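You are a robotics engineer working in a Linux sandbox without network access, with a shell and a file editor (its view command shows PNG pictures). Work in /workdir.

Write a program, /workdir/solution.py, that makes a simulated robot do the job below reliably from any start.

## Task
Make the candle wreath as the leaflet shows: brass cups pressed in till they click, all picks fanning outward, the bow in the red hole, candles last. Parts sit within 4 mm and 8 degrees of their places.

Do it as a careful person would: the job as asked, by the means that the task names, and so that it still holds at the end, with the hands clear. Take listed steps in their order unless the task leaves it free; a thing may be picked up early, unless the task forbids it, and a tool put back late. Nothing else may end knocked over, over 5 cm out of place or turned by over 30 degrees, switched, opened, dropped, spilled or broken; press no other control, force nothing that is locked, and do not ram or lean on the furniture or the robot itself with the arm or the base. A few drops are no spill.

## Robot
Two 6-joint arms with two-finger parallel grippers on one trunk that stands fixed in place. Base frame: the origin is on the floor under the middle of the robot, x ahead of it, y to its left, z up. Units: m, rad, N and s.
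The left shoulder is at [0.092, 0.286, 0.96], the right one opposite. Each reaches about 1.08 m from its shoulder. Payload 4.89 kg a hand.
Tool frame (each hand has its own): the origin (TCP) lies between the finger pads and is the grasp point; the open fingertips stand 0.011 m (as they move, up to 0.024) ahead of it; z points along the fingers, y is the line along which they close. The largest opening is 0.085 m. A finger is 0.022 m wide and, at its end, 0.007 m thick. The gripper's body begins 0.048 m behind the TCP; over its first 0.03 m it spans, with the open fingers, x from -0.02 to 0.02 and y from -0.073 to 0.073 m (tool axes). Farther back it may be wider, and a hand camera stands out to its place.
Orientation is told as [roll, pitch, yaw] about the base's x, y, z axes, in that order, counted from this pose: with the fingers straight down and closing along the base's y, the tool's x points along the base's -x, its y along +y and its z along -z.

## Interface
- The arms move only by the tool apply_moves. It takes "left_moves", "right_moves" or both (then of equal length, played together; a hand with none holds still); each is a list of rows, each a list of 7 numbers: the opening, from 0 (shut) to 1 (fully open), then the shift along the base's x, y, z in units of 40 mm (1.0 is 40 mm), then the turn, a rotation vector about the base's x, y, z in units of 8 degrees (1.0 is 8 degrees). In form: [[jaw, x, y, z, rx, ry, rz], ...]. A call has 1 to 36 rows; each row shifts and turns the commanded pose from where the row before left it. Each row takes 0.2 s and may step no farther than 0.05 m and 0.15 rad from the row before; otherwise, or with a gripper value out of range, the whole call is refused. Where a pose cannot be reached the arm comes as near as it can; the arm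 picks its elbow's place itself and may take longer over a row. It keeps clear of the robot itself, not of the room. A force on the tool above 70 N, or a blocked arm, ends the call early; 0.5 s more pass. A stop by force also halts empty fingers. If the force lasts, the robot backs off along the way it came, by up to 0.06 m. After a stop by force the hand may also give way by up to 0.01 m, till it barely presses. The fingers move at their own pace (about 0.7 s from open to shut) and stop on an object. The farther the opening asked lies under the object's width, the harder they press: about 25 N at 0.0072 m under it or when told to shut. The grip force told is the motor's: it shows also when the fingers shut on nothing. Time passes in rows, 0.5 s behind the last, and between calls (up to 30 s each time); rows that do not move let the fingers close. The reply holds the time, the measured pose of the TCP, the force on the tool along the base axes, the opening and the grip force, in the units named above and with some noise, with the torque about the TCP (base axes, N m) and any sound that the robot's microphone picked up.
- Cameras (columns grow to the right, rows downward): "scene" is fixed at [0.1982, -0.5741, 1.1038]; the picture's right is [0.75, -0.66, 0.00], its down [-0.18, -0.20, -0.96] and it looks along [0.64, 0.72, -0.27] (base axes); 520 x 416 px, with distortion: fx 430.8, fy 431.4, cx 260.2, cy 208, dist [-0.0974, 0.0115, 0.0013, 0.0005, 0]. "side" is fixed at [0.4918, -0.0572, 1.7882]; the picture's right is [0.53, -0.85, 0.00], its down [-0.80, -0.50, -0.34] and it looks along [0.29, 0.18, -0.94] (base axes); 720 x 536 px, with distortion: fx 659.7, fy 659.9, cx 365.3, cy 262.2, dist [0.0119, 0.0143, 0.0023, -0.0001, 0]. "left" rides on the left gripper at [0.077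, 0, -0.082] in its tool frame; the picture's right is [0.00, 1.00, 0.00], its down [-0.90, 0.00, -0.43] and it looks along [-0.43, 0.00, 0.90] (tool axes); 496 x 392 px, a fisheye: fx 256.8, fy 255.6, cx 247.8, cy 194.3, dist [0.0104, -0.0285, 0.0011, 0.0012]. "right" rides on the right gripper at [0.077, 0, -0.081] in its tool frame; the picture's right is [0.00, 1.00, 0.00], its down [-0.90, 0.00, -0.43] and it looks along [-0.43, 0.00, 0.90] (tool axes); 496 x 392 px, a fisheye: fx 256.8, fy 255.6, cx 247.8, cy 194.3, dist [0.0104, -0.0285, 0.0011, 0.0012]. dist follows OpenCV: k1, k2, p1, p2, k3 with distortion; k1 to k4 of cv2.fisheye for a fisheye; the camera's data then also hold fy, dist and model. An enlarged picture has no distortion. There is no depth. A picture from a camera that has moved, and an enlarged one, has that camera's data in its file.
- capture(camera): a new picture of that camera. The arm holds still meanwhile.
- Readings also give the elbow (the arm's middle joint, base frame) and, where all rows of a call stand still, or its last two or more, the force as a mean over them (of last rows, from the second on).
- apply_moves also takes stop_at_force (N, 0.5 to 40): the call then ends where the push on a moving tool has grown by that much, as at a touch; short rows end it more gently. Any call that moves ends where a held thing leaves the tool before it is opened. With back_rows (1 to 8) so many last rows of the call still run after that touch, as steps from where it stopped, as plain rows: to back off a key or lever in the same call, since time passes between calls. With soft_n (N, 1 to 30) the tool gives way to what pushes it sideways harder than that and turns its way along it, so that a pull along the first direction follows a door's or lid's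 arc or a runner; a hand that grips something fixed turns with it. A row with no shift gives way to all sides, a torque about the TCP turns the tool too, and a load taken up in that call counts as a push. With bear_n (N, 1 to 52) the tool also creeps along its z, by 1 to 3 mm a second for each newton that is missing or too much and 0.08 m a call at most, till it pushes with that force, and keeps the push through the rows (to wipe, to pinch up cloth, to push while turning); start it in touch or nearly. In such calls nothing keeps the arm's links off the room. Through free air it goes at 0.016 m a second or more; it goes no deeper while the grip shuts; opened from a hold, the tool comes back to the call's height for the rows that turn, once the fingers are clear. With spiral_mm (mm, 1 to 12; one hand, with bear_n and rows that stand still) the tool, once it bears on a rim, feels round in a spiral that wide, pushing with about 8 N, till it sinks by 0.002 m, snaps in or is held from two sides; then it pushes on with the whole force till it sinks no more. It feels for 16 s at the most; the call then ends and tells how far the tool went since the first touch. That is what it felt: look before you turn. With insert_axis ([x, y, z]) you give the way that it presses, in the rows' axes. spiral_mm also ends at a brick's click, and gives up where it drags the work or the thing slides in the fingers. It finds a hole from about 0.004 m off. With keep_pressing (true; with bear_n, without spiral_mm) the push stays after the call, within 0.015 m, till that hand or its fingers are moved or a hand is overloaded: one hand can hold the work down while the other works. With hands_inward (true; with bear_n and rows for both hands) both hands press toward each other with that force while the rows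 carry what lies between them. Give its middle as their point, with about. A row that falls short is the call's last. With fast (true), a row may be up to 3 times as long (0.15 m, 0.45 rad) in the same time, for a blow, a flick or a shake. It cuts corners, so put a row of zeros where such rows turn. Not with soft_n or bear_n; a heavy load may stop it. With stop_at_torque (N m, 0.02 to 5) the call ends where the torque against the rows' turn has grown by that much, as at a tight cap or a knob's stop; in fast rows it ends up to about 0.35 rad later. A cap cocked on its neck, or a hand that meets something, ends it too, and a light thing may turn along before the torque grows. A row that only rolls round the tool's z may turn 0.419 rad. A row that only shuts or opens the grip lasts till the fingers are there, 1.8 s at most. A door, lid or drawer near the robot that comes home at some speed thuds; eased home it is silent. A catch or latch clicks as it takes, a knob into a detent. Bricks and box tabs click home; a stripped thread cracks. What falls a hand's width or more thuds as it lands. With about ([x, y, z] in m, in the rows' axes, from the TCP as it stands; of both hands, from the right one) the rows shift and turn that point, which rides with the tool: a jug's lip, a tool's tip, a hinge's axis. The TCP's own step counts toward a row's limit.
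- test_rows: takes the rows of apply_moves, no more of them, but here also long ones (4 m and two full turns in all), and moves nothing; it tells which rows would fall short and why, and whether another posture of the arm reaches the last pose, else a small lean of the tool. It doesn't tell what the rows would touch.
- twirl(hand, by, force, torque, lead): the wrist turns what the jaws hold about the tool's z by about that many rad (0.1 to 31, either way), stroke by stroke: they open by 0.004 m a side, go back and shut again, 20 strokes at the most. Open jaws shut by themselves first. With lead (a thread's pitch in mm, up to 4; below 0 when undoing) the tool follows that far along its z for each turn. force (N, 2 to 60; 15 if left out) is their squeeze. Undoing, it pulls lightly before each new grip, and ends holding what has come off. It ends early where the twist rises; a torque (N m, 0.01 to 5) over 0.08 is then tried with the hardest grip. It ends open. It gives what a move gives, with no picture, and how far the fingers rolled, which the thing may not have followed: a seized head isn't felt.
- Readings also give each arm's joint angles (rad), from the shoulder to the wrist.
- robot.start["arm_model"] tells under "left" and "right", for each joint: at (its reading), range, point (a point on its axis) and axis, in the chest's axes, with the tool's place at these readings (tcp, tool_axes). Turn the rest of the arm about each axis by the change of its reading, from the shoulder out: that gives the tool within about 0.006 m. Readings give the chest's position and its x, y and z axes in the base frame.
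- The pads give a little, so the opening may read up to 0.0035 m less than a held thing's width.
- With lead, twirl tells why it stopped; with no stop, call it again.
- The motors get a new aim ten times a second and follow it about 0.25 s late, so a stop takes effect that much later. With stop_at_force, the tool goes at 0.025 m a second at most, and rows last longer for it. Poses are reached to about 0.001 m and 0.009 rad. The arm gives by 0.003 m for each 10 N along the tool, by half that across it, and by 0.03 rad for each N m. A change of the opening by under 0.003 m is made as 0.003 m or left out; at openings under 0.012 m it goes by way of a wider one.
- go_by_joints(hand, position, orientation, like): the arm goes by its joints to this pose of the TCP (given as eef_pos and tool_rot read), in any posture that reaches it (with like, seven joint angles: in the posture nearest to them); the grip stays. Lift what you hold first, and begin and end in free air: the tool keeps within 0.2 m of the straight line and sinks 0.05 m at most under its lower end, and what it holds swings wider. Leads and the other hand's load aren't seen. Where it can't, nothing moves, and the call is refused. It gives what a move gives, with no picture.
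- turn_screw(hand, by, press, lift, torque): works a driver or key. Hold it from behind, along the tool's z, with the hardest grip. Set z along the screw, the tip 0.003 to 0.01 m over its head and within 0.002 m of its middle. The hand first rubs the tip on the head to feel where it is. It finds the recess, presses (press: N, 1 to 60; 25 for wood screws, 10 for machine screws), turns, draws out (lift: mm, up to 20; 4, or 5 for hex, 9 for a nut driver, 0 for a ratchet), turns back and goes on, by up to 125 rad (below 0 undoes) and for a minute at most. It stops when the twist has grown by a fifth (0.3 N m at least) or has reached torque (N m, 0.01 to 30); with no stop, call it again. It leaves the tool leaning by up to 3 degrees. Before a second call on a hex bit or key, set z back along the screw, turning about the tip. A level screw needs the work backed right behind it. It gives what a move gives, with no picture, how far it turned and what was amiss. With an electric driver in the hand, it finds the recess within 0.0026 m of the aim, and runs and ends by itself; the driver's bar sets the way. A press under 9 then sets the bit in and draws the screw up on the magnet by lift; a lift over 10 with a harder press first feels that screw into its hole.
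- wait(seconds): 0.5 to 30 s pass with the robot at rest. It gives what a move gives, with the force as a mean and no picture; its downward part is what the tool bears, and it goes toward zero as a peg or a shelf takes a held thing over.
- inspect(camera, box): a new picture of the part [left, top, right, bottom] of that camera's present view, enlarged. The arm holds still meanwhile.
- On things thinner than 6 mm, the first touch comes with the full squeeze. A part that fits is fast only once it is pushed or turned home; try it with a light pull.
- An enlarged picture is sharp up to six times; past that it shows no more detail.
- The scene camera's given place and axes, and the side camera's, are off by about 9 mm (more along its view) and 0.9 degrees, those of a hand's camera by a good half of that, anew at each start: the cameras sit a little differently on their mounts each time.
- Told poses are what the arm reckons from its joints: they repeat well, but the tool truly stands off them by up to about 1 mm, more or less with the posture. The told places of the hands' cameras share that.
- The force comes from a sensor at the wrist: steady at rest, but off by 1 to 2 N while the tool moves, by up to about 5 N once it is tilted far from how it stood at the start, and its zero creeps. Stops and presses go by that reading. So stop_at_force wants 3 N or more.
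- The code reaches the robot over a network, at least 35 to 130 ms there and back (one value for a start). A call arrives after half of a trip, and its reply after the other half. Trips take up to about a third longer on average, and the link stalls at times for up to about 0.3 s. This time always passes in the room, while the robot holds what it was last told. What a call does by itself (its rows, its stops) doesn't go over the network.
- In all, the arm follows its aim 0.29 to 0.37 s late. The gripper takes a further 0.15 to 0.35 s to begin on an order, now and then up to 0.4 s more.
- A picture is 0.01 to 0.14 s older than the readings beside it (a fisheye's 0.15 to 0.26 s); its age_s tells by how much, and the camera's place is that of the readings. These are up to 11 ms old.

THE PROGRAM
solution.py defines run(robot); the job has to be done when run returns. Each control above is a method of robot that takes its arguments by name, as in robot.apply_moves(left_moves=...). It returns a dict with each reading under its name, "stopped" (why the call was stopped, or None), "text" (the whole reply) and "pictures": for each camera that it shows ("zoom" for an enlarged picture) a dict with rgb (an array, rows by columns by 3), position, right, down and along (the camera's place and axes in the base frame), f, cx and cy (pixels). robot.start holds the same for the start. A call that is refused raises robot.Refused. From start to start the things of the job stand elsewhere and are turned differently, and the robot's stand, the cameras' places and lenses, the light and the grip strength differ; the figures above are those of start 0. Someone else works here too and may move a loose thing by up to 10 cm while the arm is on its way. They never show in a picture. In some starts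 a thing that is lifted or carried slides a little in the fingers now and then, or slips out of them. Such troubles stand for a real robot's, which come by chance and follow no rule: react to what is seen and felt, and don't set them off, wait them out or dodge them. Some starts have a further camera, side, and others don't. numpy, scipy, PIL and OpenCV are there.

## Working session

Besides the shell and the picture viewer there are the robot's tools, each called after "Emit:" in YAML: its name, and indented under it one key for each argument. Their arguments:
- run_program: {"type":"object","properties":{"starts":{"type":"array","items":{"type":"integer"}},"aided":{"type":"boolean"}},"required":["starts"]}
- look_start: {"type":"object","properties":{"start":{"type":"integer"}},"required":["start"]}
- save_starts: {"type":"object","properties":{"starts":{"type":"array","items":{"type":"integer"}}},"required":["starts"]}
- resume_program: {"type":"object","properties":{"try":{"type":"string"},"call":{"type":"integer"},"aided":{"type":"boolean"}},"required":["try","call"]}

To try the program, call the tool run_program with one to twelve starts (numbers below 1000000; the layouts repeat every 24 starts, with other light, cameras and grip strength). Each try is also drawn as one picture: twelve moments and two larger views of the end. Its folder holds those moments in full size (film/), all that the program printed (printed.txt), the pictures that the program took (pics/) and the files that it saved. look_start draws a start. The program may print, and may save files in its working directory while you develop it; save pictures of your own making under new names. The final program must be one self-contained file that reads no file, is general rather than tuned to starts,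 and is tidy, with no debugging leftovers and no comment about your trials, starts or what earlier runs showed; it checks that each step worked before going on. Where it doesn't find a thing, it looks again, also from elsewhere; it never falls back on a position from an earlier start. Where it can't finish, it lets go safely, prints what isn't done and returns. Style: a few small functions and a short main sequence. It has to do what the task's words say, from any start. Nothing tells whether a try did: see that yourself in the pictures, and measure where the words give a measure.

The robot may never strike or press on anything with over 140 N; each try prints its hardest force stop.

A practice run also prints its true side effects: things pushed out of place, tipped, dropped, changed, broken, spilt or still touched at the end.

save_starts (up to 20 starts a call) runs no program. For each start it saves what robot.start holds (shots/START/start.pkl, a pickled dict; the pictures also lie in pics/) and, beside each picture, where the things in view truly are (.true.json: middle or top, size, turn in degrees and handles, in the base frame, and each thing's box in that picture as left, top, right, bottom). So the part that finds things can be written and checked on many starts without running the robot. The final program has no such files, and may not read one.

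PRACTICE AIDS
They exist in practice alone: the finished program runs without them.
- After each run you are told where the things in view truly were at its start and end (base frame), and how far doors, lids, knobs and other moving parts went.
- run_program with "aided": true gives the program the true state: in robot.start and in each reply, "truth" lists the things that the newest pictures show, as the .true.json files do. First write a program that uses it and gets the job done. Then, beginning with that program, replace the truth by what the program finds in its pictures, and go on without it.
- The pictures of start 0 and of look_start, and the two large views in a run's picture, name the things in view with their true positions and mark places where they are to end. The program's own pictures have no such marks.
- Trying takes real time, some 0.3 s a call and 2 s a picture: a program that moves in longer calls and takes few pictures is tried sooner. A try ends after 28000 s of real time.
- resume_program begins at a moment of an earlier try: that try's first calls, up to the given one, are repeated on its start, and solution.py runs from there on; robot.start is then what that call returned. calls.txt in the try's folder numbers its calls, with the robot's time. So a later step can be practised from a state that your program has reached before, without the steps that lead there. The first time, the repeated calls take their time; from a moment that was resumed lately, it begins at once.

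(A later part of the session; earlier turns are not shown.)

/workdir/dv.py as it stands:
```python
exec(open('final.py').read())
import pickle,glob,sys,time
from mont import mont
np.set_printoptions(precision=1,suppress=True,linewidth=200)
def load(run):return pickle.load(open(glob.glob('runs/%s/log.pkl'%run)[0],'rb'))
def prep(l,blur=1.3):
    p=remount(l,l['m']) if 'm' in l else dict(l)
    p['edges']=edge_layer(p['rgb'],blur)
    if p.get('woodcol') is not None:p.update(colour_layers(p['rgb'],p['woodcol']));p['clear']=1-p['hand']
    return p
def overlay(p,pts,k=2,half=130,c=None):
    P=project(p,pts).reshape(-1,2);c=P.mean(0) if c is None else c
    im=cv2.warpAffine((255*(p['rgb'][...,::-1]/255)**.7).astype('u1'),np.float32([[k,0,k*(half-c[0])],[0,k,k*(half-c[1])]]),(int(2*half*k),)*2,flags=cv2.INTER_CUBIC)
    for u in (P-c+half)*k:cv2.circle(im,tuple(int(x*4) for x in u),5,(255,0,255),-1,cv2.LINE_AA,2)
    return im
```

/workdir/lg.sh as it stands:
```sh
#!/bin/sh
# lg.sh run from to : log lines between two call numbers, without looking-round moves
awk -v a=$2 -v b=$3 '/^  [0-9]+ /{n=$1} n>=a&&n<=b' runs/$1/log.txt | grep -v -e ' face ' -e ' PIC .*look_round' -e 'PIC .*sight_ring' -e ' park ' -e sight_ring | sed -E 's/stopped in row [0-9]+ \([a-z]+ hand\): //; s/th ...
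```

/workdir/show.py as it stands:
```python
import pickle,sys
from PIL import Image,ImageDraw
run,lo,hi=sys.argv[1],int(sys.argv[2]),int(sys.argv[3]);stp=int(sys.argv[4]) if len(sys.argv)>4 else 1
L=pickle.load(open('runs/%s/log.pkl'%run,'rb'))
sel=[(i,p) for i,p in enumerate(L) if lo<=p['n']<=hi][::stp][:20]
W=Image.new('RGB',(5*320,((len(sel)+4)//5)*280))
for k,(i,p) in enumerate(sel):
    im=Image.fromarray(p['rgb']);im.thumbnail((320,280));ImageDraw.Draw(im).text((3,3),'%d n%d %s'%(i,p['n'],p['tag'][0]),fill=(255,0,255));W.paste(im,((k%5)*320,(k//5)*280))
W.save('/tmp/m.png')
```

Emit:
run_program:
  starts: [45,46,47,48,49,50]
  aided: true

```text
start 45: the program ran to its end; ended at 4138 s after 1945 calls; force stops 0; side effects: none; picture: runs/032_start45/film.png
truly, at the start (base frame, m): dinner candle middle [0.925, -0.149, 0.79], turned -90.0 degrees; dinner candle middle [0.925, -0.2, 0.79], turned -90.0 degrees; dinner candle middle [0.925, -0.251, 0.79], turned -90.0 degrees; willow pick middle [0.835, 0.376, 0.769], turned 90.0 degrees; willow pick middle [0.833, -0.325, 0.769], turned -90.0 degrees; willow pick middle [0.671, 0.375, 0.769], turned 90.0 degrees; bud pick middle [0.67, -0.326, 0.769], turned -90.0 degrees; bud pick middle [0.67, -0.205, 0.769], turned -90.0 degrees; bud pick middle [0.752, 0.255, 0.769], turned 90.0 degrees; fern pick middle [0.752, -0.206, 0.769], turned -90.0 degrees; fern pick middle [0.752, -0.325, 0.769], turned -90.0 degrees; fern pick middle [0.67, 0.256, 0.769], turned 90.0 degrees; berry pick middle [0.833, -0.206, 0.769], turned -90.0 degrees; berry pick middle [0.753, 0.376, 0.769], turned 90.0 degrees; berry pick middle [0.835, 0.256, 0.769], turned 90.0 degrees; bow pick middle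 [0.925, -0.336, 0.777], turned -90.0 degrees
truly, at the end (base frame, m): dinner candle middle [0.894, 0.026, 0.818], turned -30.0 degrees; dinner candle middle [0.764, -0.065, 0.818], turned -41.0 degrees; dinner candle middle [0.763, 0.113, 0.818], turned -90.0 degrees; willow pick middle [0.92, 0.072, 0.773], turned 19.0 degrees; willow pick middle [0.765, -0.256, 0.754], turned -10.0 degrees; willow pick middle [0.708, 0.116, 0.773], turned 135.0 degrees; bud pick middle [0.892, 0.116, 0.773], turned 45.0 degrees; bud pick middle [0.845, -0.096, 0.773], turned -75.0 degrees; bud pick middle [0.679, 0.071, 0.773], turned 164.0 degrees; fern pick middle [0.892, -0.066, 0.773], turned -45.0 degrees; fern pick middle [0.68, -0.022, 0.773], turned -163.0 degrees; fern pick middle [0.846, 0.145, 0.773], turned 72.0 degrees; berry pick middle [0.708, -0.066, 0.772], turned -135.0 degrees; berry pick middle [0.8, 0.154, 0.773], turned 91.0 degrees; berry pick middle [0.918, -0.026, 0.773], turned -25.0 degrees; bow pick middle [0.858, -0.138, 0.779], turned 48.0 degrees
94 DROP willow
834 GAVE UP 4 the willow cannot be fitted
859 again willow t8 s0.79 c2 -> 9
401 SHIFT berry [-0.  3.  2.] 6
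987 again berry t7 s0.82 c3 -> 7
996 again berry t8 s0.83 c3 -> 7
  1040 r 2200 carry [0.775, -0.0762, 0.9175] [ -0.1 -20.6  27.2] F[-0.6, 0.1, -0.1] w0.0428   heard: thud
1041 DROP bow
1781 GAVE UP 0 the bow cannot be fitted
1791 DROP candle
762 SHIFT candle [  0.   0. -16.] 0
765 SHIFT candle [  0.   0. -14.] 0
  1821 r 3930 carry [0.7603, -0.0615, 0.9117] [ -0.1 -15.   -9.8] F[-0.2, -0.9, 0.5] w0.0428   heard: thud
1822 DROP candle
1862 again candle t75 s0.47 c6 -> 3
The wreath is finished.

start 46: the program ran to its end; ended at 928 s after 474 calls; force stops 0; side effects: none; picture: runs/032_start46/film.png
truly, at the start (base frame, m): dinner candle middle [0.925, -0.149, 0.79], turned -90.0 degrees; dinner candle middle [0.925, -0.2, 0.79], turned -90.0 degrees; dinner candle middle [0.925, -0.251, 0.79], turned -90.0 degrees; willow pick middle [0.835, 0.376, 0.769], turned 90.0 degrees; willow pick middle [0.833, -0.325, 0.769], turned -90.0 degrees; willow pick middle [0.671, 0.375, 0.769], turned 90.0 degrees; bud pick middle [0.67, -0.326, 0.769], turned -90.0 degrees; bud pick middle [0.67, -0.205, 0.769], turned -90.0 degrees; bud pick middle [0.752, 0.255, 0.769], turned 90.0 degrees; fern pick middle [0.752, -0.206, 0.769], turned -90.0 degrees; fern pick middle [0.752, -0.325, 0.769], turned -90.0 degrees; fern pick middle [0.67, 0.256, 0.769], turned 90.0 degrees; berry pick middle [0.833, -0.206, 0.769], turned -90.0 degrees; berry pick middle [0.753, 0.376, 0.769], turned 90.0 degrees; berry pick middle [0.835, 0.256, 0.769], turned 90.0 degrees; bow pick middle [0.925, -0.336, 0.777], turned -90.0 degrees
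truly, at the end (base frame, m): dinner candle middle [0.895, 0.025, 0.818], turned -70.0 degrees; dinner candle middle [0.763, 0.113, 0.818], turned -90.0 degrees; dinner candle middle [0.763, -0.063, 0.818], turned -90.0 degrees; willow pick middle [0.709, 0.117, 0.773], turned 135.0 degrees; willow pick middle [0.799, -0.104, 0.773], turned -90.0 degrees; willow pick middle [0.919, 0.074, 0.773], turned 24.0 degrees; bud pick middle [0.892, 0.115, 0.773], turned 45.0 degrees; bud pick middle [0.849, -0.095, 0.773], turned -69.0 degrees; bud pick middle [0.681, 0.074, 0.773], turned 159.0 degrees; fern pick middle [0.891, -0.067, 0.773], turned -45.0 degrees; fern pick middle [0.681, -0.025, 0.773], turned -157.0 degrees; fern pick middle [0.85, 0.144, 0.773], turned 67.0 degrees; berry pick middle [0.708, -0.066, 0.773], turned -135.0 degrees; berry pick middle [0.801, 0.154, 0.773], turned 90.0 degrees; berry pick middle [0.92, -0.024, 0.773], turned -19.0 degrees; bow pick middle [0.672, 0.024, 0.781], turned -177.0 degrees
49 DROP cup
87 again cup t4 s0.26 c1 -> 8
108 DROP cup
146 again cup t44 s0.43 c6 -> 3
167 DROP cup
205 again cup t43 s0.45 c4 -> 13
The wreath is finished.

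start 47: the program ran to its end; ended at 2232 s after 1122 calls; force stops 0; side effects: none; picture: runs/032_start47/film.png
truly, at the start (base frame, m): dinner candle middle [0.925, -0.149, 0.79], turned -90.0 degrees; dinner candle middle [0.925, -0.2, 0.79], turned -90.0 degrees; dinner candle middle [0.925, -0.251, 0.79], turned -90.0 degrees; willow pick middle [0.835, 0.376, 0.769], turned 90.0 degrees; willow pick middle [0.833, -0.325, 0.769], turned -90.0 degrees; willow pick middle [0.671, 0.375, 0.769], turned 90.0 degrees; bud pick middle [0.67, -0.326, 0.769], turned -90.0 degrees; bud pick middle [0.67, -0.205, 0.769], turned -90.0 degrees; bud pick middle [0.752, 0.255, 0.769], turned 90.0 degrees; fern pick middle [0.752, -0.206, 0.769], turned -90.0 degrees; fern pick middle [0.752, -0.325, 0.769], turned -90.0 degrees; fern pick middle [0.67, 0.256, 0.769], turned 90.0 degrees; berry pick middle [0.833, -0.206, 0.769], turned -90.0 degrees; berry pick middle [0.753, 0.376, 0.769], turned 90.0 degrees; berry pick middle [0.835, 0.256, 0.769], turned 90.0 degrees; bow pick middle [0.925, -0.336, 0.777], turned -90.0 degrees
truly, at the end (base frame, m): dinner candle middle [0.763, 0.113, 0.818], turned -90.0 degrees; dinner candle middle [0.895, 0.025, 0.818], turned -110.0 degrees; dinner candle middle [0.764, -0.063, 0.818], turned -72.0 degrees; willow pick middle [0.709, 0.116, 0.773], turned 135.0 degrees; willow pick middle [0.801, -0.104, 0.773], turned -87.0 degrees; willow pick middle [0.92, 0.073, 0.773], turned 21.0 degrees; bud pick middle [0.892, 0.116, 0.773], turned 45.0 degrees; bud pick middle [0.85, -0.093, 0.774], turned -66.0 degrees; bud pick middle [0.68, 0.073, 0.773], turned 162.0 degrees; fern pick middle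 [0.892, -0.066, 0.773], turned -45.0 degrees; fern pick middle [0.681, -0.025, 0.773], turned -157.0 degrees; fern pick middle [0.849, 0.144, 0.773], turned 68.0 degrees; berry pick middle [0.709, -0.066, 0.773], turned -135.0 degrees; berry pick middle [0.919, -0.026, 0.773], turned -23.0 degrees; berry pick middle [0.801, 0.154, 0.773], turned 88.0 degrees; bow pick middle [0.789, 0.018, 0.769], turned 69.0 degrees
49 DROP cup
87 again cup t36 s0.36 c3 -> 8
107 DROP cup
145 again cup t44 s0.45 c3 -> 3
165 DROP cup
203 again cup t43 s0.48 c5 -> 13
  321 l 650 carry [0.751, 0.1667, 0.8785] [ -1.1 -14.3  27.9] F[-0.6, -1.1, 0.4] w0.0423   heard: thud
322 DROP fern
360 again fern t3 s0.37 c1 -> 11
373 again fern t7 s0.77 c1 -> 11
419 DROP berry
457 again berry t153 s0.28 c42 -> None
500 again berry t16 s0.45 c2 -> 7
514 again berry t8 s0.81 c2 -> 7
579 DROP bow
618 again bow t90 s0.38 c157 -> None
658 again bow t91 s0.40 c160 -> None
699 again bow t91 s0.38 c160 -> None
740 again bow t92 s0.39 c161 -> None
781 again bow t90 s0.38 c58 -> None
822 again bow t91 s0.38 c61 -> None
863 again bow t91 s0.38 c57 -> None
904 again bow t91 s0.38 c56 -> None
945 again bow t91 s0.37 c56 -> None
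973 GAVE UP 0 the bow cannot be fitted
  995 r 2043 carry [0.8319, -0.1432, 0.9436] [ -0.1 -10.   15. ] F[1.2, 0.4, -1.7] w0.0423   heard: thud
996 DROP candle
1036 again candle t0 s0.32 c0 -> 3
374 SHIFT candle [ 0.  0. -3.] 0
The wreath is finished.

start 48: the program ran to its end; ended at 2227 s after 1058 calls; force stops 0; side effects: wreath bow on the floor; picture: runs/032_start48/film.png
truly, at the start (base frame, m): dinner candle middle [0.925, -0.049, 0.79], turned -90.0 degrees; dinner candle middle [0.925, -0.1, 0.79], turned -90.0 degrees; dinner candle middle [0.925, -0.151, 0.79], turned -90.0 degrees; willow pick middle [0.835, 0.476, 0.769], turned 90.0 degrees; willow pick middle [0.833, -0.225, 0.769], turned -90.0 degrees; willow pick middle [0.671, 0.475, 0.769], turned 90.0 degrees; bud pick middle [0.67, -0.226, 0.769], turned -90.0 degrees; bud pick middle [0.67, -0.105, 0.769], turned -90.0 degrees; bud pick middle [0.752, 0.355, 0.769], turned 90.0 degrees; fern pick middle [0.752, -0.106, 0.769], turned -90.0 degrees; fern pick middle [0.752, -0.225, 0.769], turned -90.0 degrees; fern pick middle [0.67, 0.356, 0.769], turned 90.0 degrees; berry pick middle [0.833, -0.106, 0.769], turned -90.0 degrees; berry pick middle [0.753, 0.476, 0.769], turned 90.0 degrees; berry pick middle [0.835, 0.356, 0.769], turned 90.0 degrees; bow pick middle [0.925, -0.236, 0.777], turned -90.0 degrees
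truly, at the end (base frame, m): dinner candle middle [0.895, 0.124, 0.818], turned -104.0 degrees; dinner candle middle [0.764, 0.213, 0.818], turned -82.0 degrees; dinner candle middle [0.764, 0.037, 0.818], turned -84.0 degrees; willow pick middle [0.708, 0.216, 0.773], turned 135.0 degrees; willow pick middle [0.798, -0.004, 0.773], turned -93.0 degrees; willow pick middle [0.92, 0.173, 0.773], turned 20.0 degrees; bud pick middle [0.85, 0.006, 0.774], turned -67.0 degrees; bud pick middle [0.681, 0.174, 0.773], turned 158.0 degrees; bud pick middle [0.892, 0.215, 0.773], turned 45.0 degrees; fern pick middle [0.68, 0.076, 0.773], turned -159.0 degrees; fern pick middle [0.892, 0.033, 0.773], turned -45.0 degrees; fern pick middle [0.851, 0.243, 0.774], turned 65.0 degrees; berry pick middle [0.707, 0.034, 0.772], turned -135.0 degrees; berry pick middle [0.802, 0.254, 0.773], turned 88.0 degrees; berry pick middle [0.986, 0.038, 0.749], turned 104.0 degrees; bow pick middle [0.284, 0.119, 0.037], turned 4.0 degrees
49 DROP cup
87 again cup t7 s0.26 c1 -> 8
108 DROP cup
146 again cup t43 s0.50 c6 -> 3
166 DROP cup
204 again cup t44 s0.51 c2 -> 13
82 SHIFT willow [ 2.  1. -0.] 4
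356 DROP berry
492 GAVE UP 7 the berry cannot be fitted
  530 r 1160 carry [0.7057, 0.1255, 0.8542] [  0.2 -20.   -0.6] F[0.3, 0.2, 0.7] w0.0425   heard: thud, thud
531 DROP bow
637 again bow t33 s0.32 c152 -> None
713 again bow t34 s0.29 c43 -> None
783 GAVE UP 0 the bow cannot be fitted
  792 l 1728 carry [0.9019, 0.0577, 0.9464] [  0.1 -30.2 -30. ] F[0.0, 0.4, -0.6] w0.0425   heard: thud
793 DROP candle
826 again candle t0 s0.28 c1 -> 8
311 SHIFT candle [ 0.  0. -4.] 0
870 DROP candle
326 SHIFT candle [  0.   0. -17.] 0
329 SHIFT candle [  0.   0. -17.] 0
331 SHIFT candle [  0.   0. -20.] 0
945 again candle t0 s0.36 c0 -> 3
351 SHIFT candle [ 0.  0. -5.] 0
972 again bud t8 s0.67 c1 -> 5
991 again fern t7 s0.64 c1 -> 11
1013 DROP candle
373 SHIFT candle [  0.   0. -12.] 0
The wreath is finished.

start 49: the program ran to its end; ended at 2811 s after 1364 calls; force stops 0; side effects: none; picture: runs/032_start49/film.png
truly, at the start (base frame, m): dinner candle middle [0.925, -0.099, 0.79], turned -90.0 degrees; dinner candle middle [0.925, -0.15, 0.79], turned -90.0 degrees; dinner candle middle [0.925, -0.201, 0.79], turned -90.0 degrees; willow pick middle [0.835, 0.426, 0.769], turned 90.0 degrees; willow pick middle [0.833, -0.275, 0.769], turned -90.0 degrees; willow pick middle [0.671, 0.425, 0.769], turned 90.0 degrees; bud pick middle [0.67, -0.276, 0.769], turned -90.0 degrees; bud pick middle [0.67, -0.155, 0.769], turned -90.0 degrees; bud pick middle [0.752, 0.305, 0.769], turned 90.0 degrees; fern pick middle [0.752, -0.156, 0.769], turned -90.0 degrees; fern pick middle [0.752, -0.275, 0.769], turned -90.0 degrees; fern pick middle [0.67, 0.306, 0.769], turned 90.0 degrees; berry pick middle [0.833, -0.156, 0.769], turned -90.0 degrees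; berry pick middle [0.753, 0.426, 0.769], turned 90.0 degrees; berry pick middle [0.835, 0.306, 0.769], turned 90.0 degrees; bow pick middle [0.925, -0.286, 0.777], turned -90.0 degrees
truly, at the end (base frame, m): dinner candle middle [0.896, 0.075, 0.818], turned -17.0 degrees; dinner candle middle [0.764, -0.013, 0.818], turned -104.0 degrees; dinner candle middle [0.764, 0.163, 0.814], turned -86.0 degrees; willow pick middle [0.92, 0.123, 0.773], turned 20.0 degrees; willow pick middle [0.798, -0.054, 0.773], turned -93.0 degrees; willow pick middle [0.708, 0.166, 0.773], turned 135.0 degrees; bud pick middle [0.845, -0.046, 0.773], turned -75.0 degrees; bud pick middle [0.679, 0.121, 0.773], turned 165.0 degrees; bud pick middle [0.892, 0.166, 0.773], turned 45.0 degrees; fern pick middle [0.892, -0.016, 0.773], turned -45.0 degrees; fern pick middle [0.68, 0.027, 0.773], turned -161.0 degrees; fern pick middle [0.846, 0.196, 0.773], turned 74.0 degrees; berry pick middle [0.708, -0.016, 0.772], turned -135.0 degrees; berry pick middle [0.801, 0.204, 0.773], turned 90.0 degrees; berry pick middle [0.921, 0.028, 0.773], turned -15.0 degrees; bow pick middle [0.672, 0.073, 0.781], turned -176.0 degrees
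49 DROP cup
87 again cup t42 s0.46 c3 -> 8
107 DROP cup
146 again cup t45 s0.45 c3 -> 3
167 DROP cup
205 again cup t171 s0.30 c56 -> None
245 again cup t172 s0.31 c56 -> None
285 again cup t170 s0.30 c56 -> None
325 again cup t171 s0.32 c57 -> None
365 again cup t173 s0.31 c58 -> None
405 again cup t172 s0.31 c57 -> None
445 again cup t172 s0.31 c58 -> None
485 again cup t170 s0.31 c59 -> None
525 again cup t172 s0.29 c56 -> None
552 GAVE UP 13 the cup cannot be fitted
617 DROP bud
655 again bud t27 s0.34 c2 -> 10
692 again bud t7 s0.73 c2 -> 15
807 DROP candle
880 again candle t90 s0.26 c146 -> None
923 again candle t91 s0.30 c15 -> 8
339 SHIFT candle [ 0.  0. -8.] 0
1007 again candle t2 s0.27 c0 -> 8
376 SHIFT candle [ 0.  0. -4.] 0
1057 DROP candle
394 SHIFT candle [  0.   0. -17.] 0
397 SHIFT candle [  0.   0. -12.] 0
399 SHIFT candle [ 0.  0. -7.] 0
1122 again candle t0 s0.34 c0 -> 3
1265 again candle t0 s0.29 c0 -> 13
1304 again candle t0 s0.28 c0 -> 13
1310 DROP candle
1348 again candle t0 s0.29 c0 -> 13
The wreath is finished.

start 50: the program ran to its end; ended at 1357 s after 676 calls; force stops 0; side effects: none; picture: runs/032_start50/film.png
truly, at the start (base frame, m): dinner candle middle [0.925, -0.199, 0.79], turned -90.0 degrees; dinner candle middle [0.925, -0.25, 0.79], turned -90.0 degrees; dinner candle middle [0.925, -0.301, 0.79], turned -90.0 degrees; willow pick middle [0.835, 0.326, 0.769], turned 90.0 degrees; willow pick middle [0.833, -0.375, 0.769], turned -90.0 degrees; willow pick middle [0.671, 0.325, 0.769], turned 90.0 degrees; bud pick middle [0.67, -0.376, 0.769], turned -90.0 degrees; bud pick middle [0.67, -0.255, 0.769], turned -90.0 degrees; bud pick middle [0.752, 0.205, 0.769], turned 90.0 degrees; fern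 pick middle [0.752, -0.256, 0.769], turned -90.0 degrees; fern pick middle [0.752, -0.375, 0.769], turned -90.0 degrees; fern pick middle [0.67, 0.206, 0.769], turned 90.0 degrees; berry pick middle [0.833, -0.256, 0.769], turned -90.0 degrees; berry pick middle [0.753, 0.326, 0.769], turned 90.0 degrees; berry pick middle [0.835, 0.206, 0.769], turned 90.0 degrees; bow pick middle [0.925, -0.386, 0.777], turned -90.0 degrees
truly, at the end (base frame, m): dinner candle middle [0.895, -0.026, 0.818], turned -93.0 degrees; dinner candle middle [0.763, -0.112, 0.818], turned -57.0 degrees; dinner candle middle [0.764, 0.063, 0.818], turned -82.0 degrees; willow pick middle [0.708, 0.066, 0.773], turned 135.0 degrees; willow pick middle [0.799, -0.154, 0.773], turned -91.0 degrees; willow pick middle [0.92, 0.022, 0.773], turned 17.0 degrees; bud pick middle [0.892, 0.066, 0.773], turned 45.0 degrees; bud pick middle [0.845, -0.146, 0.773], turned -75.0 degrees; bud pick middle [0.68, 0.022, 0.773], turned 163.0 degrees; fern pick middle [0.892, -0.116, 0.773], turned -45.0 degrees; fern pick middle [0.679, -0.071, 0.773], turned -165.0 degrees; fern pick middle [0.847, 0.095, 0.773], turned 71.0 degrees; berry pick middle [0.708, -0.116, 0.772], turned -135.0 degrees; berry pick middle [0.919, -0.076, 0.773], turned -23.0 degrees; berry pick middle [0.801, 0.104, 0.773], turned 89.0 degrees; bow pick middle [0.672, -0.023, 0.781], turned 176.0 degrees
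49 DROP cup
83 again cup t46 s0.50 c10 -> 8
188 DROP bud
227 again bud t37 s0.33 c2 -> 10
240 again bud t8 s0.71 c1 -> 10
363 DROP bow
403 again bow t130 s0.45 c36 -> None
448 again bow t16 s0.36 c3 -> 0
  498 r 986 carry [0.9046, -0.095, 0.9448] [ -0.2 -20.1  -3. ] F[-1.3, 0.7, 0.8] w0.0428   heard: thud
499 DROP candle
539 again candle t0 s0.36 c0 -> 8
173 SHIFT candle [ 0.  0. -4.] 0
590 DROP candle
191 SHIFT candle [  0.   0. -19.] 0
194 SHIFT candle [  0.   0. -14.] 0
621 DROP candle
197 SHIFT candle [  0.   0. -15.] 0
198 SHIFT candle [  0.   0. -20.] 0
The wreath is finished.
```

```bash
cd /workdir && ./lg.sh 032_start49 166 250 200 | grep -v "PIC" | head -40; echo; ./lg.sh 032_start45 92 240 200 | grep -v "PIC" | head -20; python show.py 032_start49 190 246 1; cp /tmp/m.png /tmp/m1.png;  python show.py 032_start45 100 180 1
```

```text
  166 l 343 carry [0.7638, 0.1614, 0.8405] [ -0.2 -10.3  25.5] F[0.8, 0.2, 0.3] w0.0427   
  167 l 344 carry [0.7638, 0.1614, 0.8405] [ -0.2 -10.3  25. ] F[1.0, 0.5, 0.1] w0.0458   
DROP
  168 l 346 carry [0.7638, 0.1614, 0.8405] [ -0.2 -10.3  25. ] F[1.0, 0.2, 0.0] w0.0000   
  169 l 347 let_go [0.7638, 0.1615, 0.8405] [ -0.2 -10.3  25. ] F[1.0, 0.5, 0.3] w0.0416   
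  170 l 349 let_go [0.7574, 0.1587, 0.9118] [ -0.2 -10.3  25. ] F[1.0, 0.1, 0.1] w0.0416   
fit_ring -> [[0.801, 0.075, 0.766, 157.392] [0.0, -0.0, -0.0, -0.001, 0.0, -0.0]] (1.4s)
find_loose -> cup([0.7391, 0.2055, 0.7597] y-106.4 t173 hNone s0.27) (4.1s)
find_loose -> cup([0.7393, 0.2059, 0.7631] y-77.0 t171 hNone s0.30) (2.7s)
TRANSFER [cup([0.7393, 0.2059, 0.7631] y-77.0 t171 hNone s0.30) plan(left c55.9 [0.739, 0.21, 0.771, 88.614, -10.966, 2.451] -> cup([0.8022, 0.0752, 0.7603] y0.0 t124 hNone s0.00))]
  206 l 424 take [0.7416, 0.2182, 0.9135] [ 2.4 11.1 88.8] F[1.3, -0.3, -1.0] w0.0413   
  207 l 431 take [0.7394, 0.2103, 0.7706] [ 2.5 11.1 88.9] F[1.1, -0.3, -0.8] w0.0413 <8N  
  208 l 432 take [0.7394, 0.2103, 0.7706] [ 2.5 11.1 88.9] F[1.0, -0.2, -0.4] w0.0325   
take -> None (0.0s)
  209 l 433 let_go [0.7394, 0.2103, 0.7707] [ 2.5 11.1 88.9] F[0.9, -0.1, -1.2] w0.0413   
  210 l 436 let_go [0.741, 0.2177, 0.9142] [ 2.3 10.6 88.3] F[0.8, -0.3, -1.1] w0.0413   
fit_ring -> [[0.801, 0.075, 0.765, -134.985] [-0.0, -0.001, 0.001, -0.001, 0.002, -0.001]] (1.3s)
find_loose -> cup([0.7398, 0.2055, 0.7615] y-83.6 t171 hNone s0.32) (4.2s)
find_loose -> cup([0.7395, 0.2058, 0.7627] y-87.3 t172 hNone s0.31) (2.7s)
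TRANSFER [cup([0.7395, 0.2058, 0.7627] y-87.3 t172 hNone s0.31) plan(left c56.1 [0.739, 0.21, 0.771, 92.737, -11.586, -0.0] -> cup([0.8022, 0.0752, 0.7603] y0.0 t124 hNone s0.00))]
  246 l 512 take [0.7397, 0.2179, 0.9119] [-0.1 11.8 92.6] F[1.1, -0.1, -0.6] w0.0413   
  247 l 519 take [0.7394, 0.2099, 0.7703] [-0.1 11.8 92.6] F[0.9, -0.3, -0.5] w0.0413 <8N  
  248 l 520 take [0.7396, 0.2098, 0.7705] [-0.1 11.8 92.6] F[0.7, -0.9, -0.2] w0.0325   
take -> None (0.0s)
  249 l 522 let_go [0.7396, 0.2098, 0.7705] [-0.1 11.8 92.6] F[1.2, -0.6, -0.8] w0.0413   
  250 l 524 let_go [0.7394, 0.2178, 0.9118] [ 0.3 11.6 93.2] F[1.1, 0.0, -1.0] w0.0413   

  92 r 188 carry [0.8321, -0.2923, 0.8737] [  2.1 -18.7 -41.2] F[-0.6, -0.7, -0.4] w0.0140   
  93 r 189 carry [0.8092, -0.1424, 0.8739] [  0.9 -19.9 -40.5] F[-0.6, -0.7, 0.2] w0.0428   
  94 r 191 carry [0.8092, -0.1424, 0.8738] [  0.9 -19.9 -40.5] F[-0.5, -1.2, 0.2] w0.0456   
DROP
  95 r 192 carry [0.8092, -0.1424, 0.8738] [  1.  -19.9 -40.5] F[-0.4, -1.0, 0.2] w0.0000   
  96 r 194 let_go [0.8092, -0.1424, 0.8738] [  1.  -19.9 -40.5] F[-0.4, -1.0, 0.3] w0.0269   
  97 r 195 let_go [0.7981, -0.1336, 0.9128] [  1.  -19.9 -40.5] F[-0.5, -0.5, -0.1] w0.0269   
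fit_ring -> [[0.799, 0.022, 0.765, 134.704] [-0.001, -0.001, 0.001, -0.001, 0.004, -0.002]] (1.2s)
find_loose -> willow([0.7798, -0.2654, 0.7641] y0.7 t100 hNone s0.13) (4.7s)
find_loose -> willow([0.8252, -0.0607, 0.8574] y-96.1 t22 hNone s0.05) (4.8s)
find_loose -> willow([0.6395, 0.3542, 0.7368] y47.5 t46 hNone s0.06) (5.0s)
find_loose -> willow([0.7646, -0.2478, 0.7408] y-20.2 t23 hNone s0.13) (4.7s)
find_loose -> willow([0.7667, -0.2497, 0.7426] y134.8 t26 hNone s0.12) (3.7s)
fit_ring -> [[0.799, 0.022, 0.765, 134.471] [0.0, -0.001, 0.001, -0.002, 0.0, 0.0]] (1.4s)
find_loose -> willow([0.7753, -0.2467, 0.7509] y134.4 t48 hNone s0.14) (5.2s)
find_loose -> willow([0.8269, -0.0609, 0.8567] y-98.3 t22 hNone s0.05) (5.7s)
find_loose -> willow([0.639, 0.3545, 0.7343] y46.9 t46 hNone s0.06) (5.0s)
find_loose -> willow([0.7724, -0.2558, 0.7444] y160.3 t34 hNone s0.14) (5.3s)
```

View /tmp/m1.png

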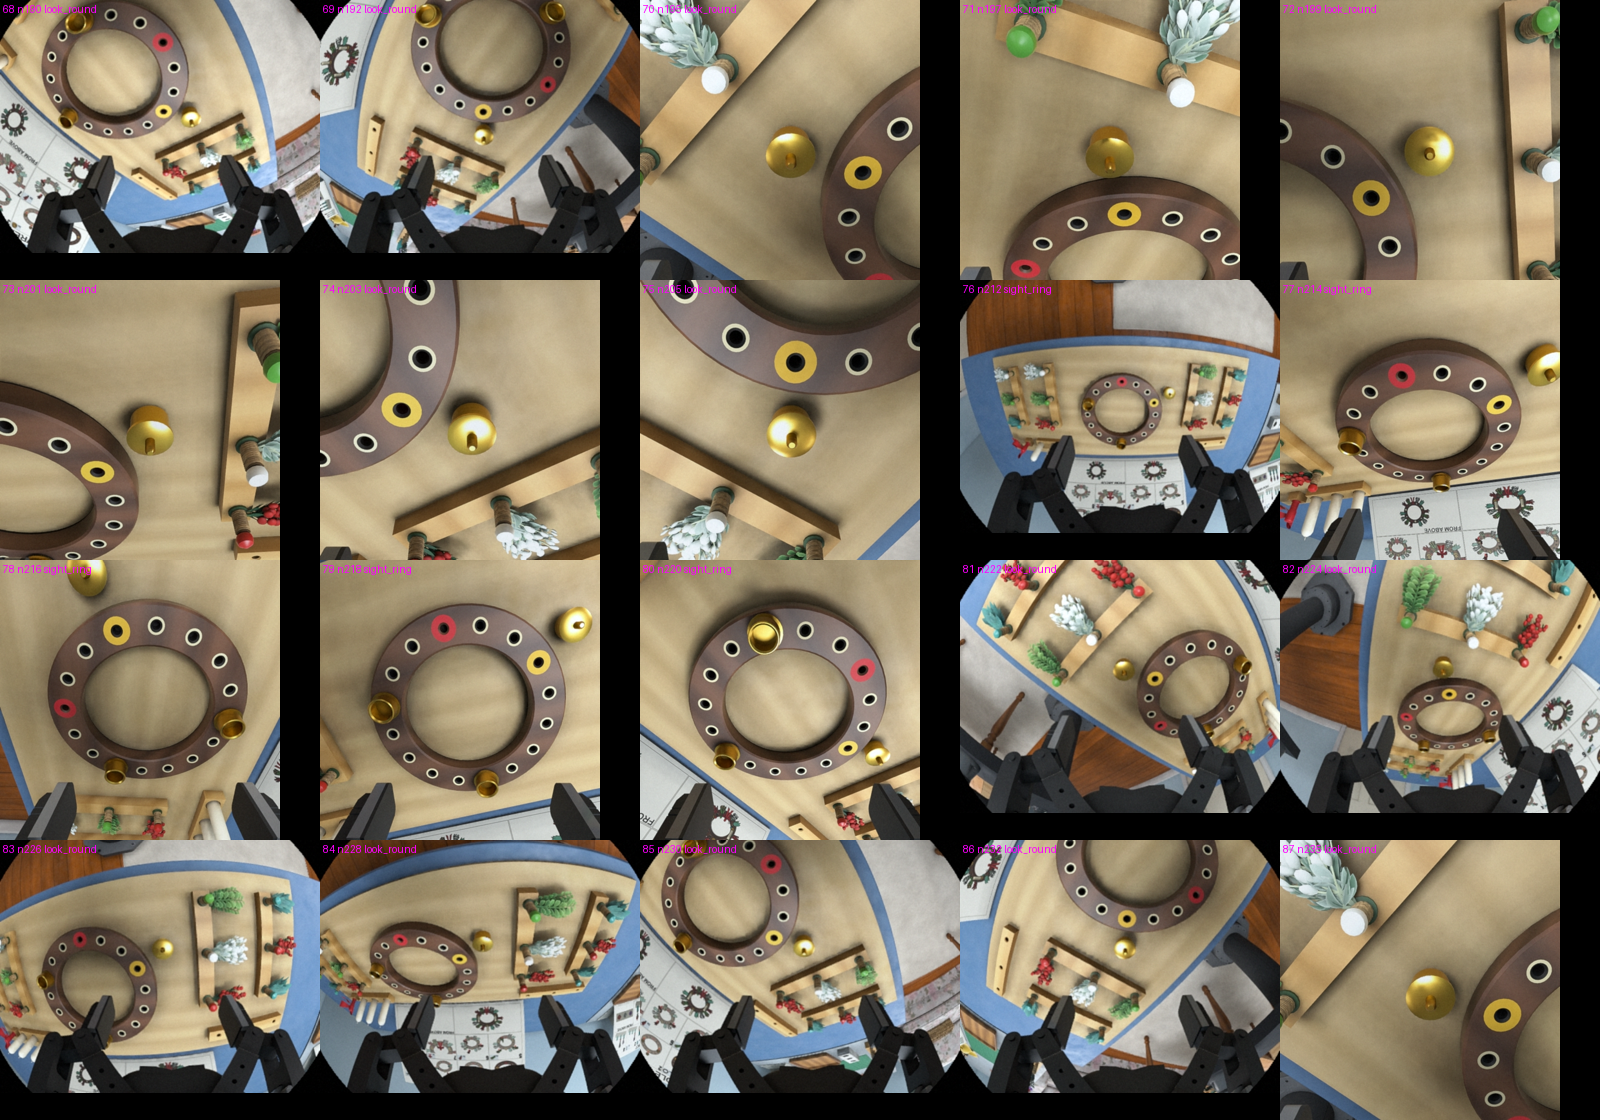

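View /tmp/m.png

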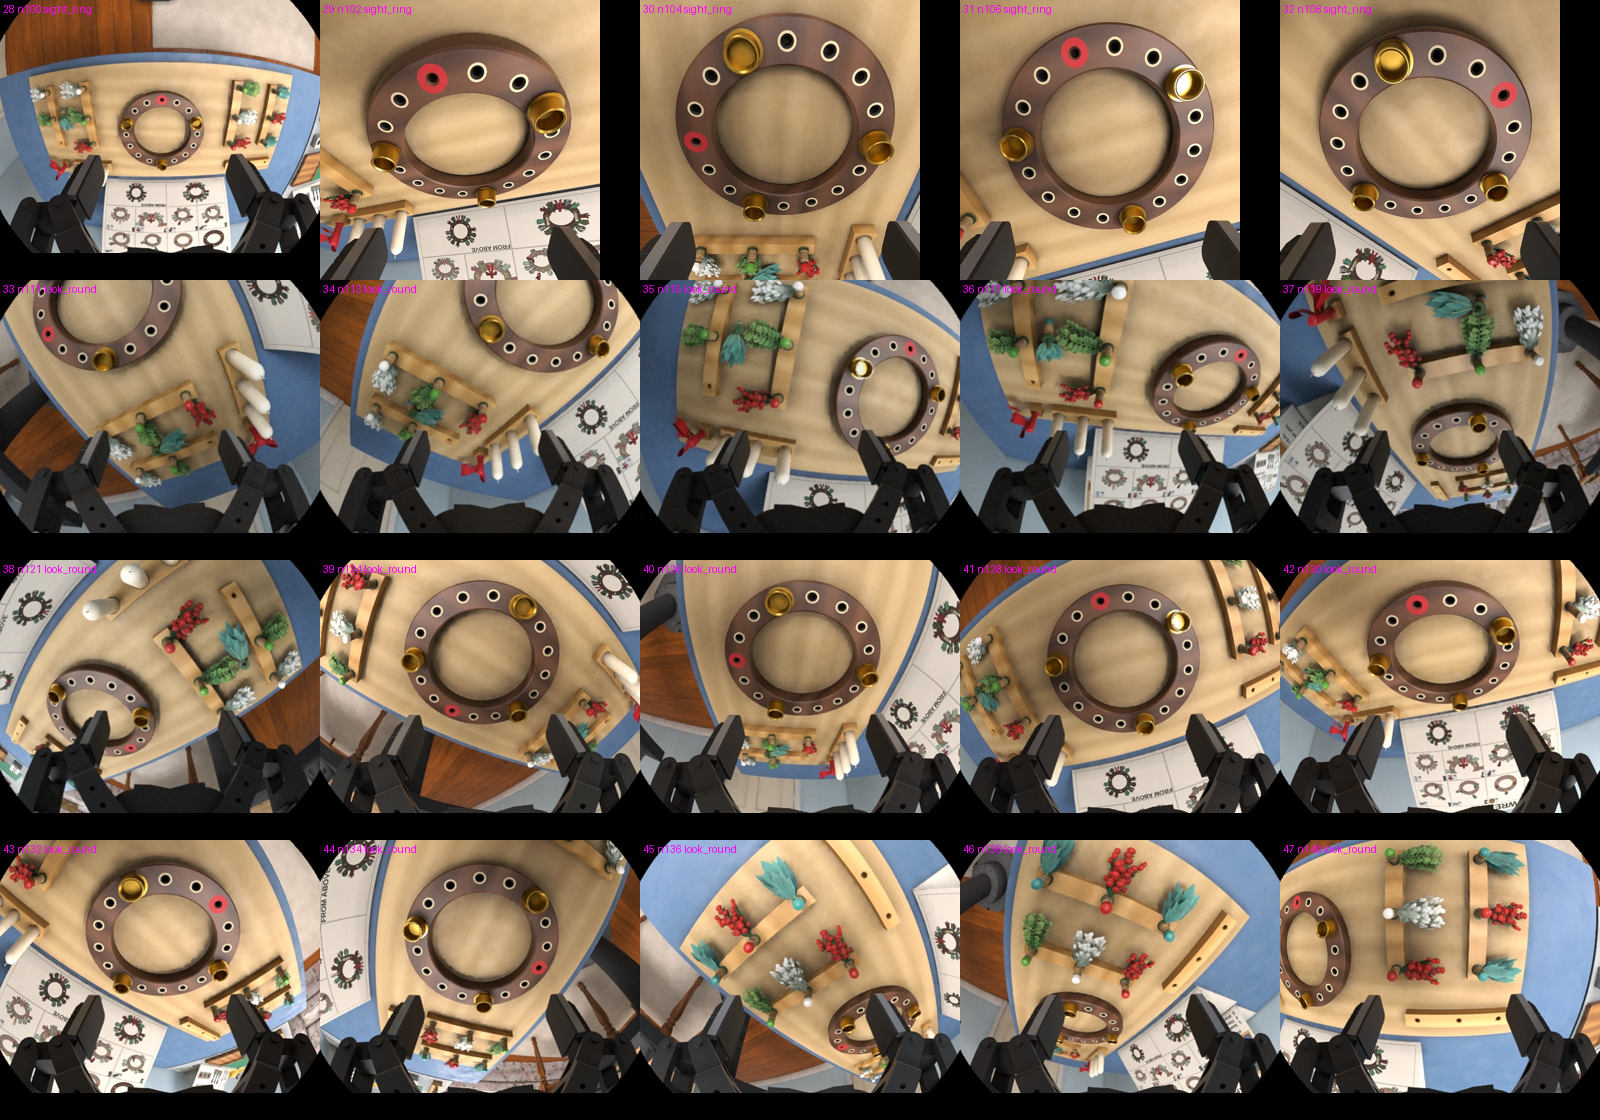

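```bash
cd /workdir && grep -E "^TRANSFER|^take|take \[" runs/032_start47/log.txt | awk '/TRANSFER \[bow/{p=1} /TRANSFER \[candle/{p=0} p' | sed -E 's/stopped in row [0-9]+ \([a-z]+ hand\): //; s/the force on the tool changed.*/TOUCH/' | cut -c1-190 | sed -n '6,30p'; cat > t61.py <<'E'
import pickle,sys,numpy as np
R=pickle.load(open('runs/%s/replies.pkl'%sys.argv[1],'rb'))
prev={}
for n,(name,r) in enumerate(R):
    for t in r.get('truth') or []:
        nm=t.get('name') or t.get('what') or ''
        if 'pick' not in nm: continue
        m=np.array(t.get('middle'))
        key=t.get('id') or None
        yaw=[v for k,v in t.items() if 'turn' in k][0]
        if abs(m[2]-0.773)>0.0016: continue
        h=(nm[:3],round(yaw/22.5))
        e=round(yaw-22.5*h[1],1)
        if h not in prev or abs(prev[h]-e)>=1.5:
            print(n,round(r.get('t',0)) if 't' in r else '',h,e,end=' | ');prev[h]=e
E
python t61.py 032_start50; python show.py 032_start47 600 660 2
```

```text
TRANSFER [bow([0.7723, -0.0118, 0.7502] y41.7 t90 hNone s0.38) plan(left c156.6 [0.766, -0.011, 0.768, -47.949, -0.336, -0.107] -> bow([0.809, 0.0317, 0.7531] y0.0 t42 hNone s0.00))]
  619 l 1239 take [0.7659, -0.0102, 0.9104] [ -0.1   0.4 -48. ] F[0.1, -0.2, 0.8] w0.0296   
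  620 l 1245 take [0.7664, -0.0104, 0.8007] [ -0.1   0.4 -48. ] F[-0.1, -0.8, 2.3] w0.0296 {'stop_at_force': 8} TOUCH
take -> None (0.0s)
TRANSFER [bow([0.7751, -0.0107, 0.7495] y47.9 t91 hNone s0.40) plan(right c159.7 [0.769, -0.01, 0.767, -43.062, 1.133, 0.126] -> bow([0.7814, 0.0445, 0.7524] y0.0 t42 hNone s0.00))]
  659 r 1326 take [0.7682, -0.0101, 0.9095] [  0.3  -1.3 -43.1] F[1.5, 0.7, -0.3] w0.0299   
  660 r 1331 take [0.7688, -0.0104, 0.8013] [  0.3  -1.3 -43. ] F[0.9, -0.9, 1.4] w0.0299 {'stop_at_force': 8} TOUCH
take -> None (0.0s)
TRANSFER [bow([0.7784, -0.0107, 0.7492] y51.5 t91 hNone s0.38) plan(right c160.4 [0.753, 0.005, 0.766, -39.297, 0.959, 0.456] -> bow([0.8052, 0.0249, 0.7536] y0.0 t30 hNone s0.00))]
  700 r 1416 take [0.7528, 0.0064, 0.91] [  0.4  -0.9 -39.3] F[1.6, 0.4, -0.8] w0.0304   
  701 r 1422 take [0.7536, 0.0069, 0.7838] [  0.4  -0.9 -39.2] F[1.0, 0.4, 0.4] w0.0304 {'stop_at_force': 8} TOUCH
take -> None (0.0s)
TRANSFER [bow([0.7788, -0.0115, 0.7498] y51.7 t92 hNone s0.39) plan(right c160.8 [0.772, -0.011, 0.767, 139.71, -2.485, -0.152] -> bow([0.7791, 0.0455, 0.7508] y0.0 t54 hNone s0.00))]
  741 r 1502 take [0.7711, -0.0098, 0.9101] [ -0.3   2.5 139.5] F[1.4, 0.0, -0.3] w0.0304   
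  742 r 1507 take [0.7715, -0.01, 0.8028] [ -0.3   2.6 139.6] F[1.2, -1.0, 0.6] w0.0299 {'stop_at_force': 8} TOUCH
take -> None (0.0s)
TRANSFER [bow([0.7818, -0.0111, 0.7493] y53.4 t90 hNone s0.38) plan(right c58.0 [0.776, -0.011, 0.767, -36.349, -0.28, -0.155] -> bow([0.7819, 0.0451, 0.7524] y0.0 t42 hNone s0.00))]
  782 r 1592 take [0.7758, -0.0101, 0.9095] [ -0.1   0.4 -36.6] F[1.5, 0.4, -0.5] w0.0304   
  783 r 1597 take [0.7759, -0.0102, 0.8023] [  0.    0.4 -36.6] F[0.8, -0.7, 0.8] w0.0304 {'stop_at_force': 8} TOUCH
take -> None (0.0s)
TRANSFER [bow([0.7868, -0.0103, 0.7493] y60.0 t91 hNone s0.38) plan(right c61.0 [0.781, -0.011, 0.767, 149.297, -0.778, -0.046] -> bow([0.7922, 0.0191, 0.7508] y0.0 t54 hNone s0.00))]
  823 r 1676 take [0.7805, -0.0104, 0.9091] [  0.    0.7 149.2] F[1.0, 0.5, -0.5] w0.0304   
  824 r 1682 take [0.7818, -0.0104, 0.8023] [-1.000e-01  7.000e-01  1.492e+02] F[1.4, -0.9, 0.9] w0.0299 {'stop_at_force': 8} TOUCH
take -> None (0.0s)
TRANSFER [bow([0.7907, -0.0095, 0.7494] y64.8 t91 hNone s0.38) plan(right c56.8 [0.784, -0.01, 0.767, -26.103, 1.023, -0.327] -> bow([0.7821, 0.0454, 0.7524] y0.0 t42 hNone s0.00))]Traceback (most recent call last):
  File "/workdir/t61.py", line 10, in <module>
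    yaw=[v for k,v in t.items() if 'turn' in k][0]
        ~~~~~~~~~~~~~~~~~~~~~~~~~~~~~~~~~~~~~~~^^^
IndexError: list index out of range
```

View /tmp/m.png

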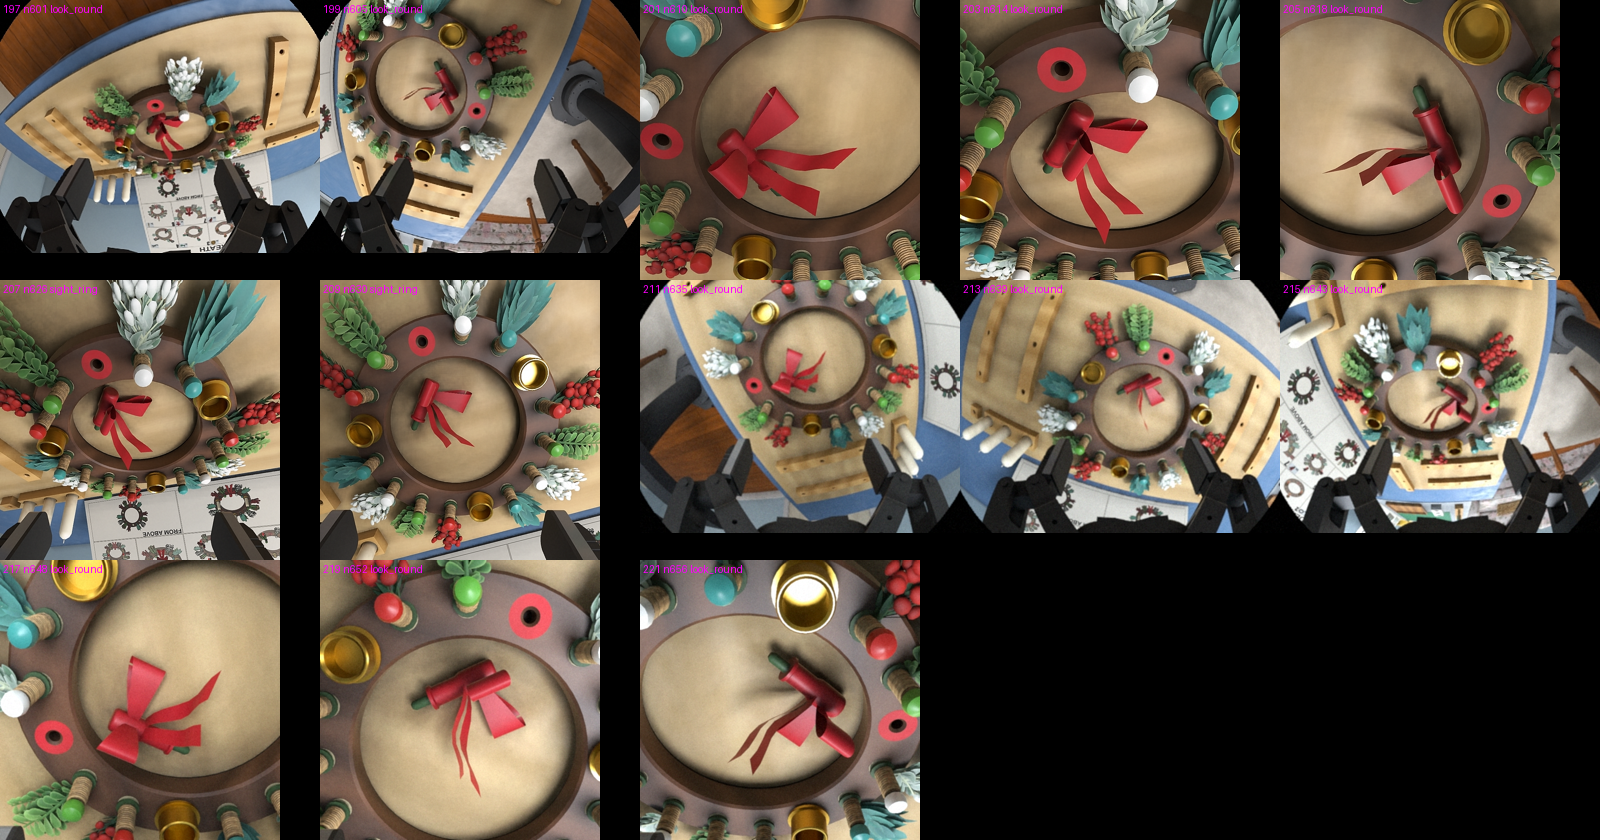

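```bash
cd /workdir && cat t36.py | head -30; python - <<'E'
import pickle
L=pickle.load(open('runs/032_start50/log.pkl','rb'))
print(L[100]['truth'][0])
E
```

```text
from dv import *
import os
for d in sorted(glob.glob('runs/'+sys.argv[1]+'_*')):
    L=pickle.load(open(d+'/log.pkl','rb'));ring=L[-1]['ringpose'];H=holes(ring)
    out={}
    for l in L:
      for t in l['truth'] or []:
        if 'candle' in t['name']:continue
        c=np.array(t['centre']);r=np.linalg.norm(c[:2]-ring[:2])
        if abs(r-.129)<.01 and c[2]<.785:
            h=int(round(wrap(np.degrees(np.arctan2(*(c-ring[:3])[1::-1]))-ring[3])/22.5))%16
            out[h]=(t['tilt'],wrap(t['yaw']-180-22.5*h))
    print(d[5:],' '.join('%d:%d/%+.0f'%(h,*out[h]) for h in sorted(out)))
{'name': 'dinner candle', 'centre': [0.925, -0.199, 0.79], 'size': [0.021, 0.021, 0.098], 'yaw': -90.0, 'tilt': 0, 'foot_top_z': [0.741, 0.839]}
```

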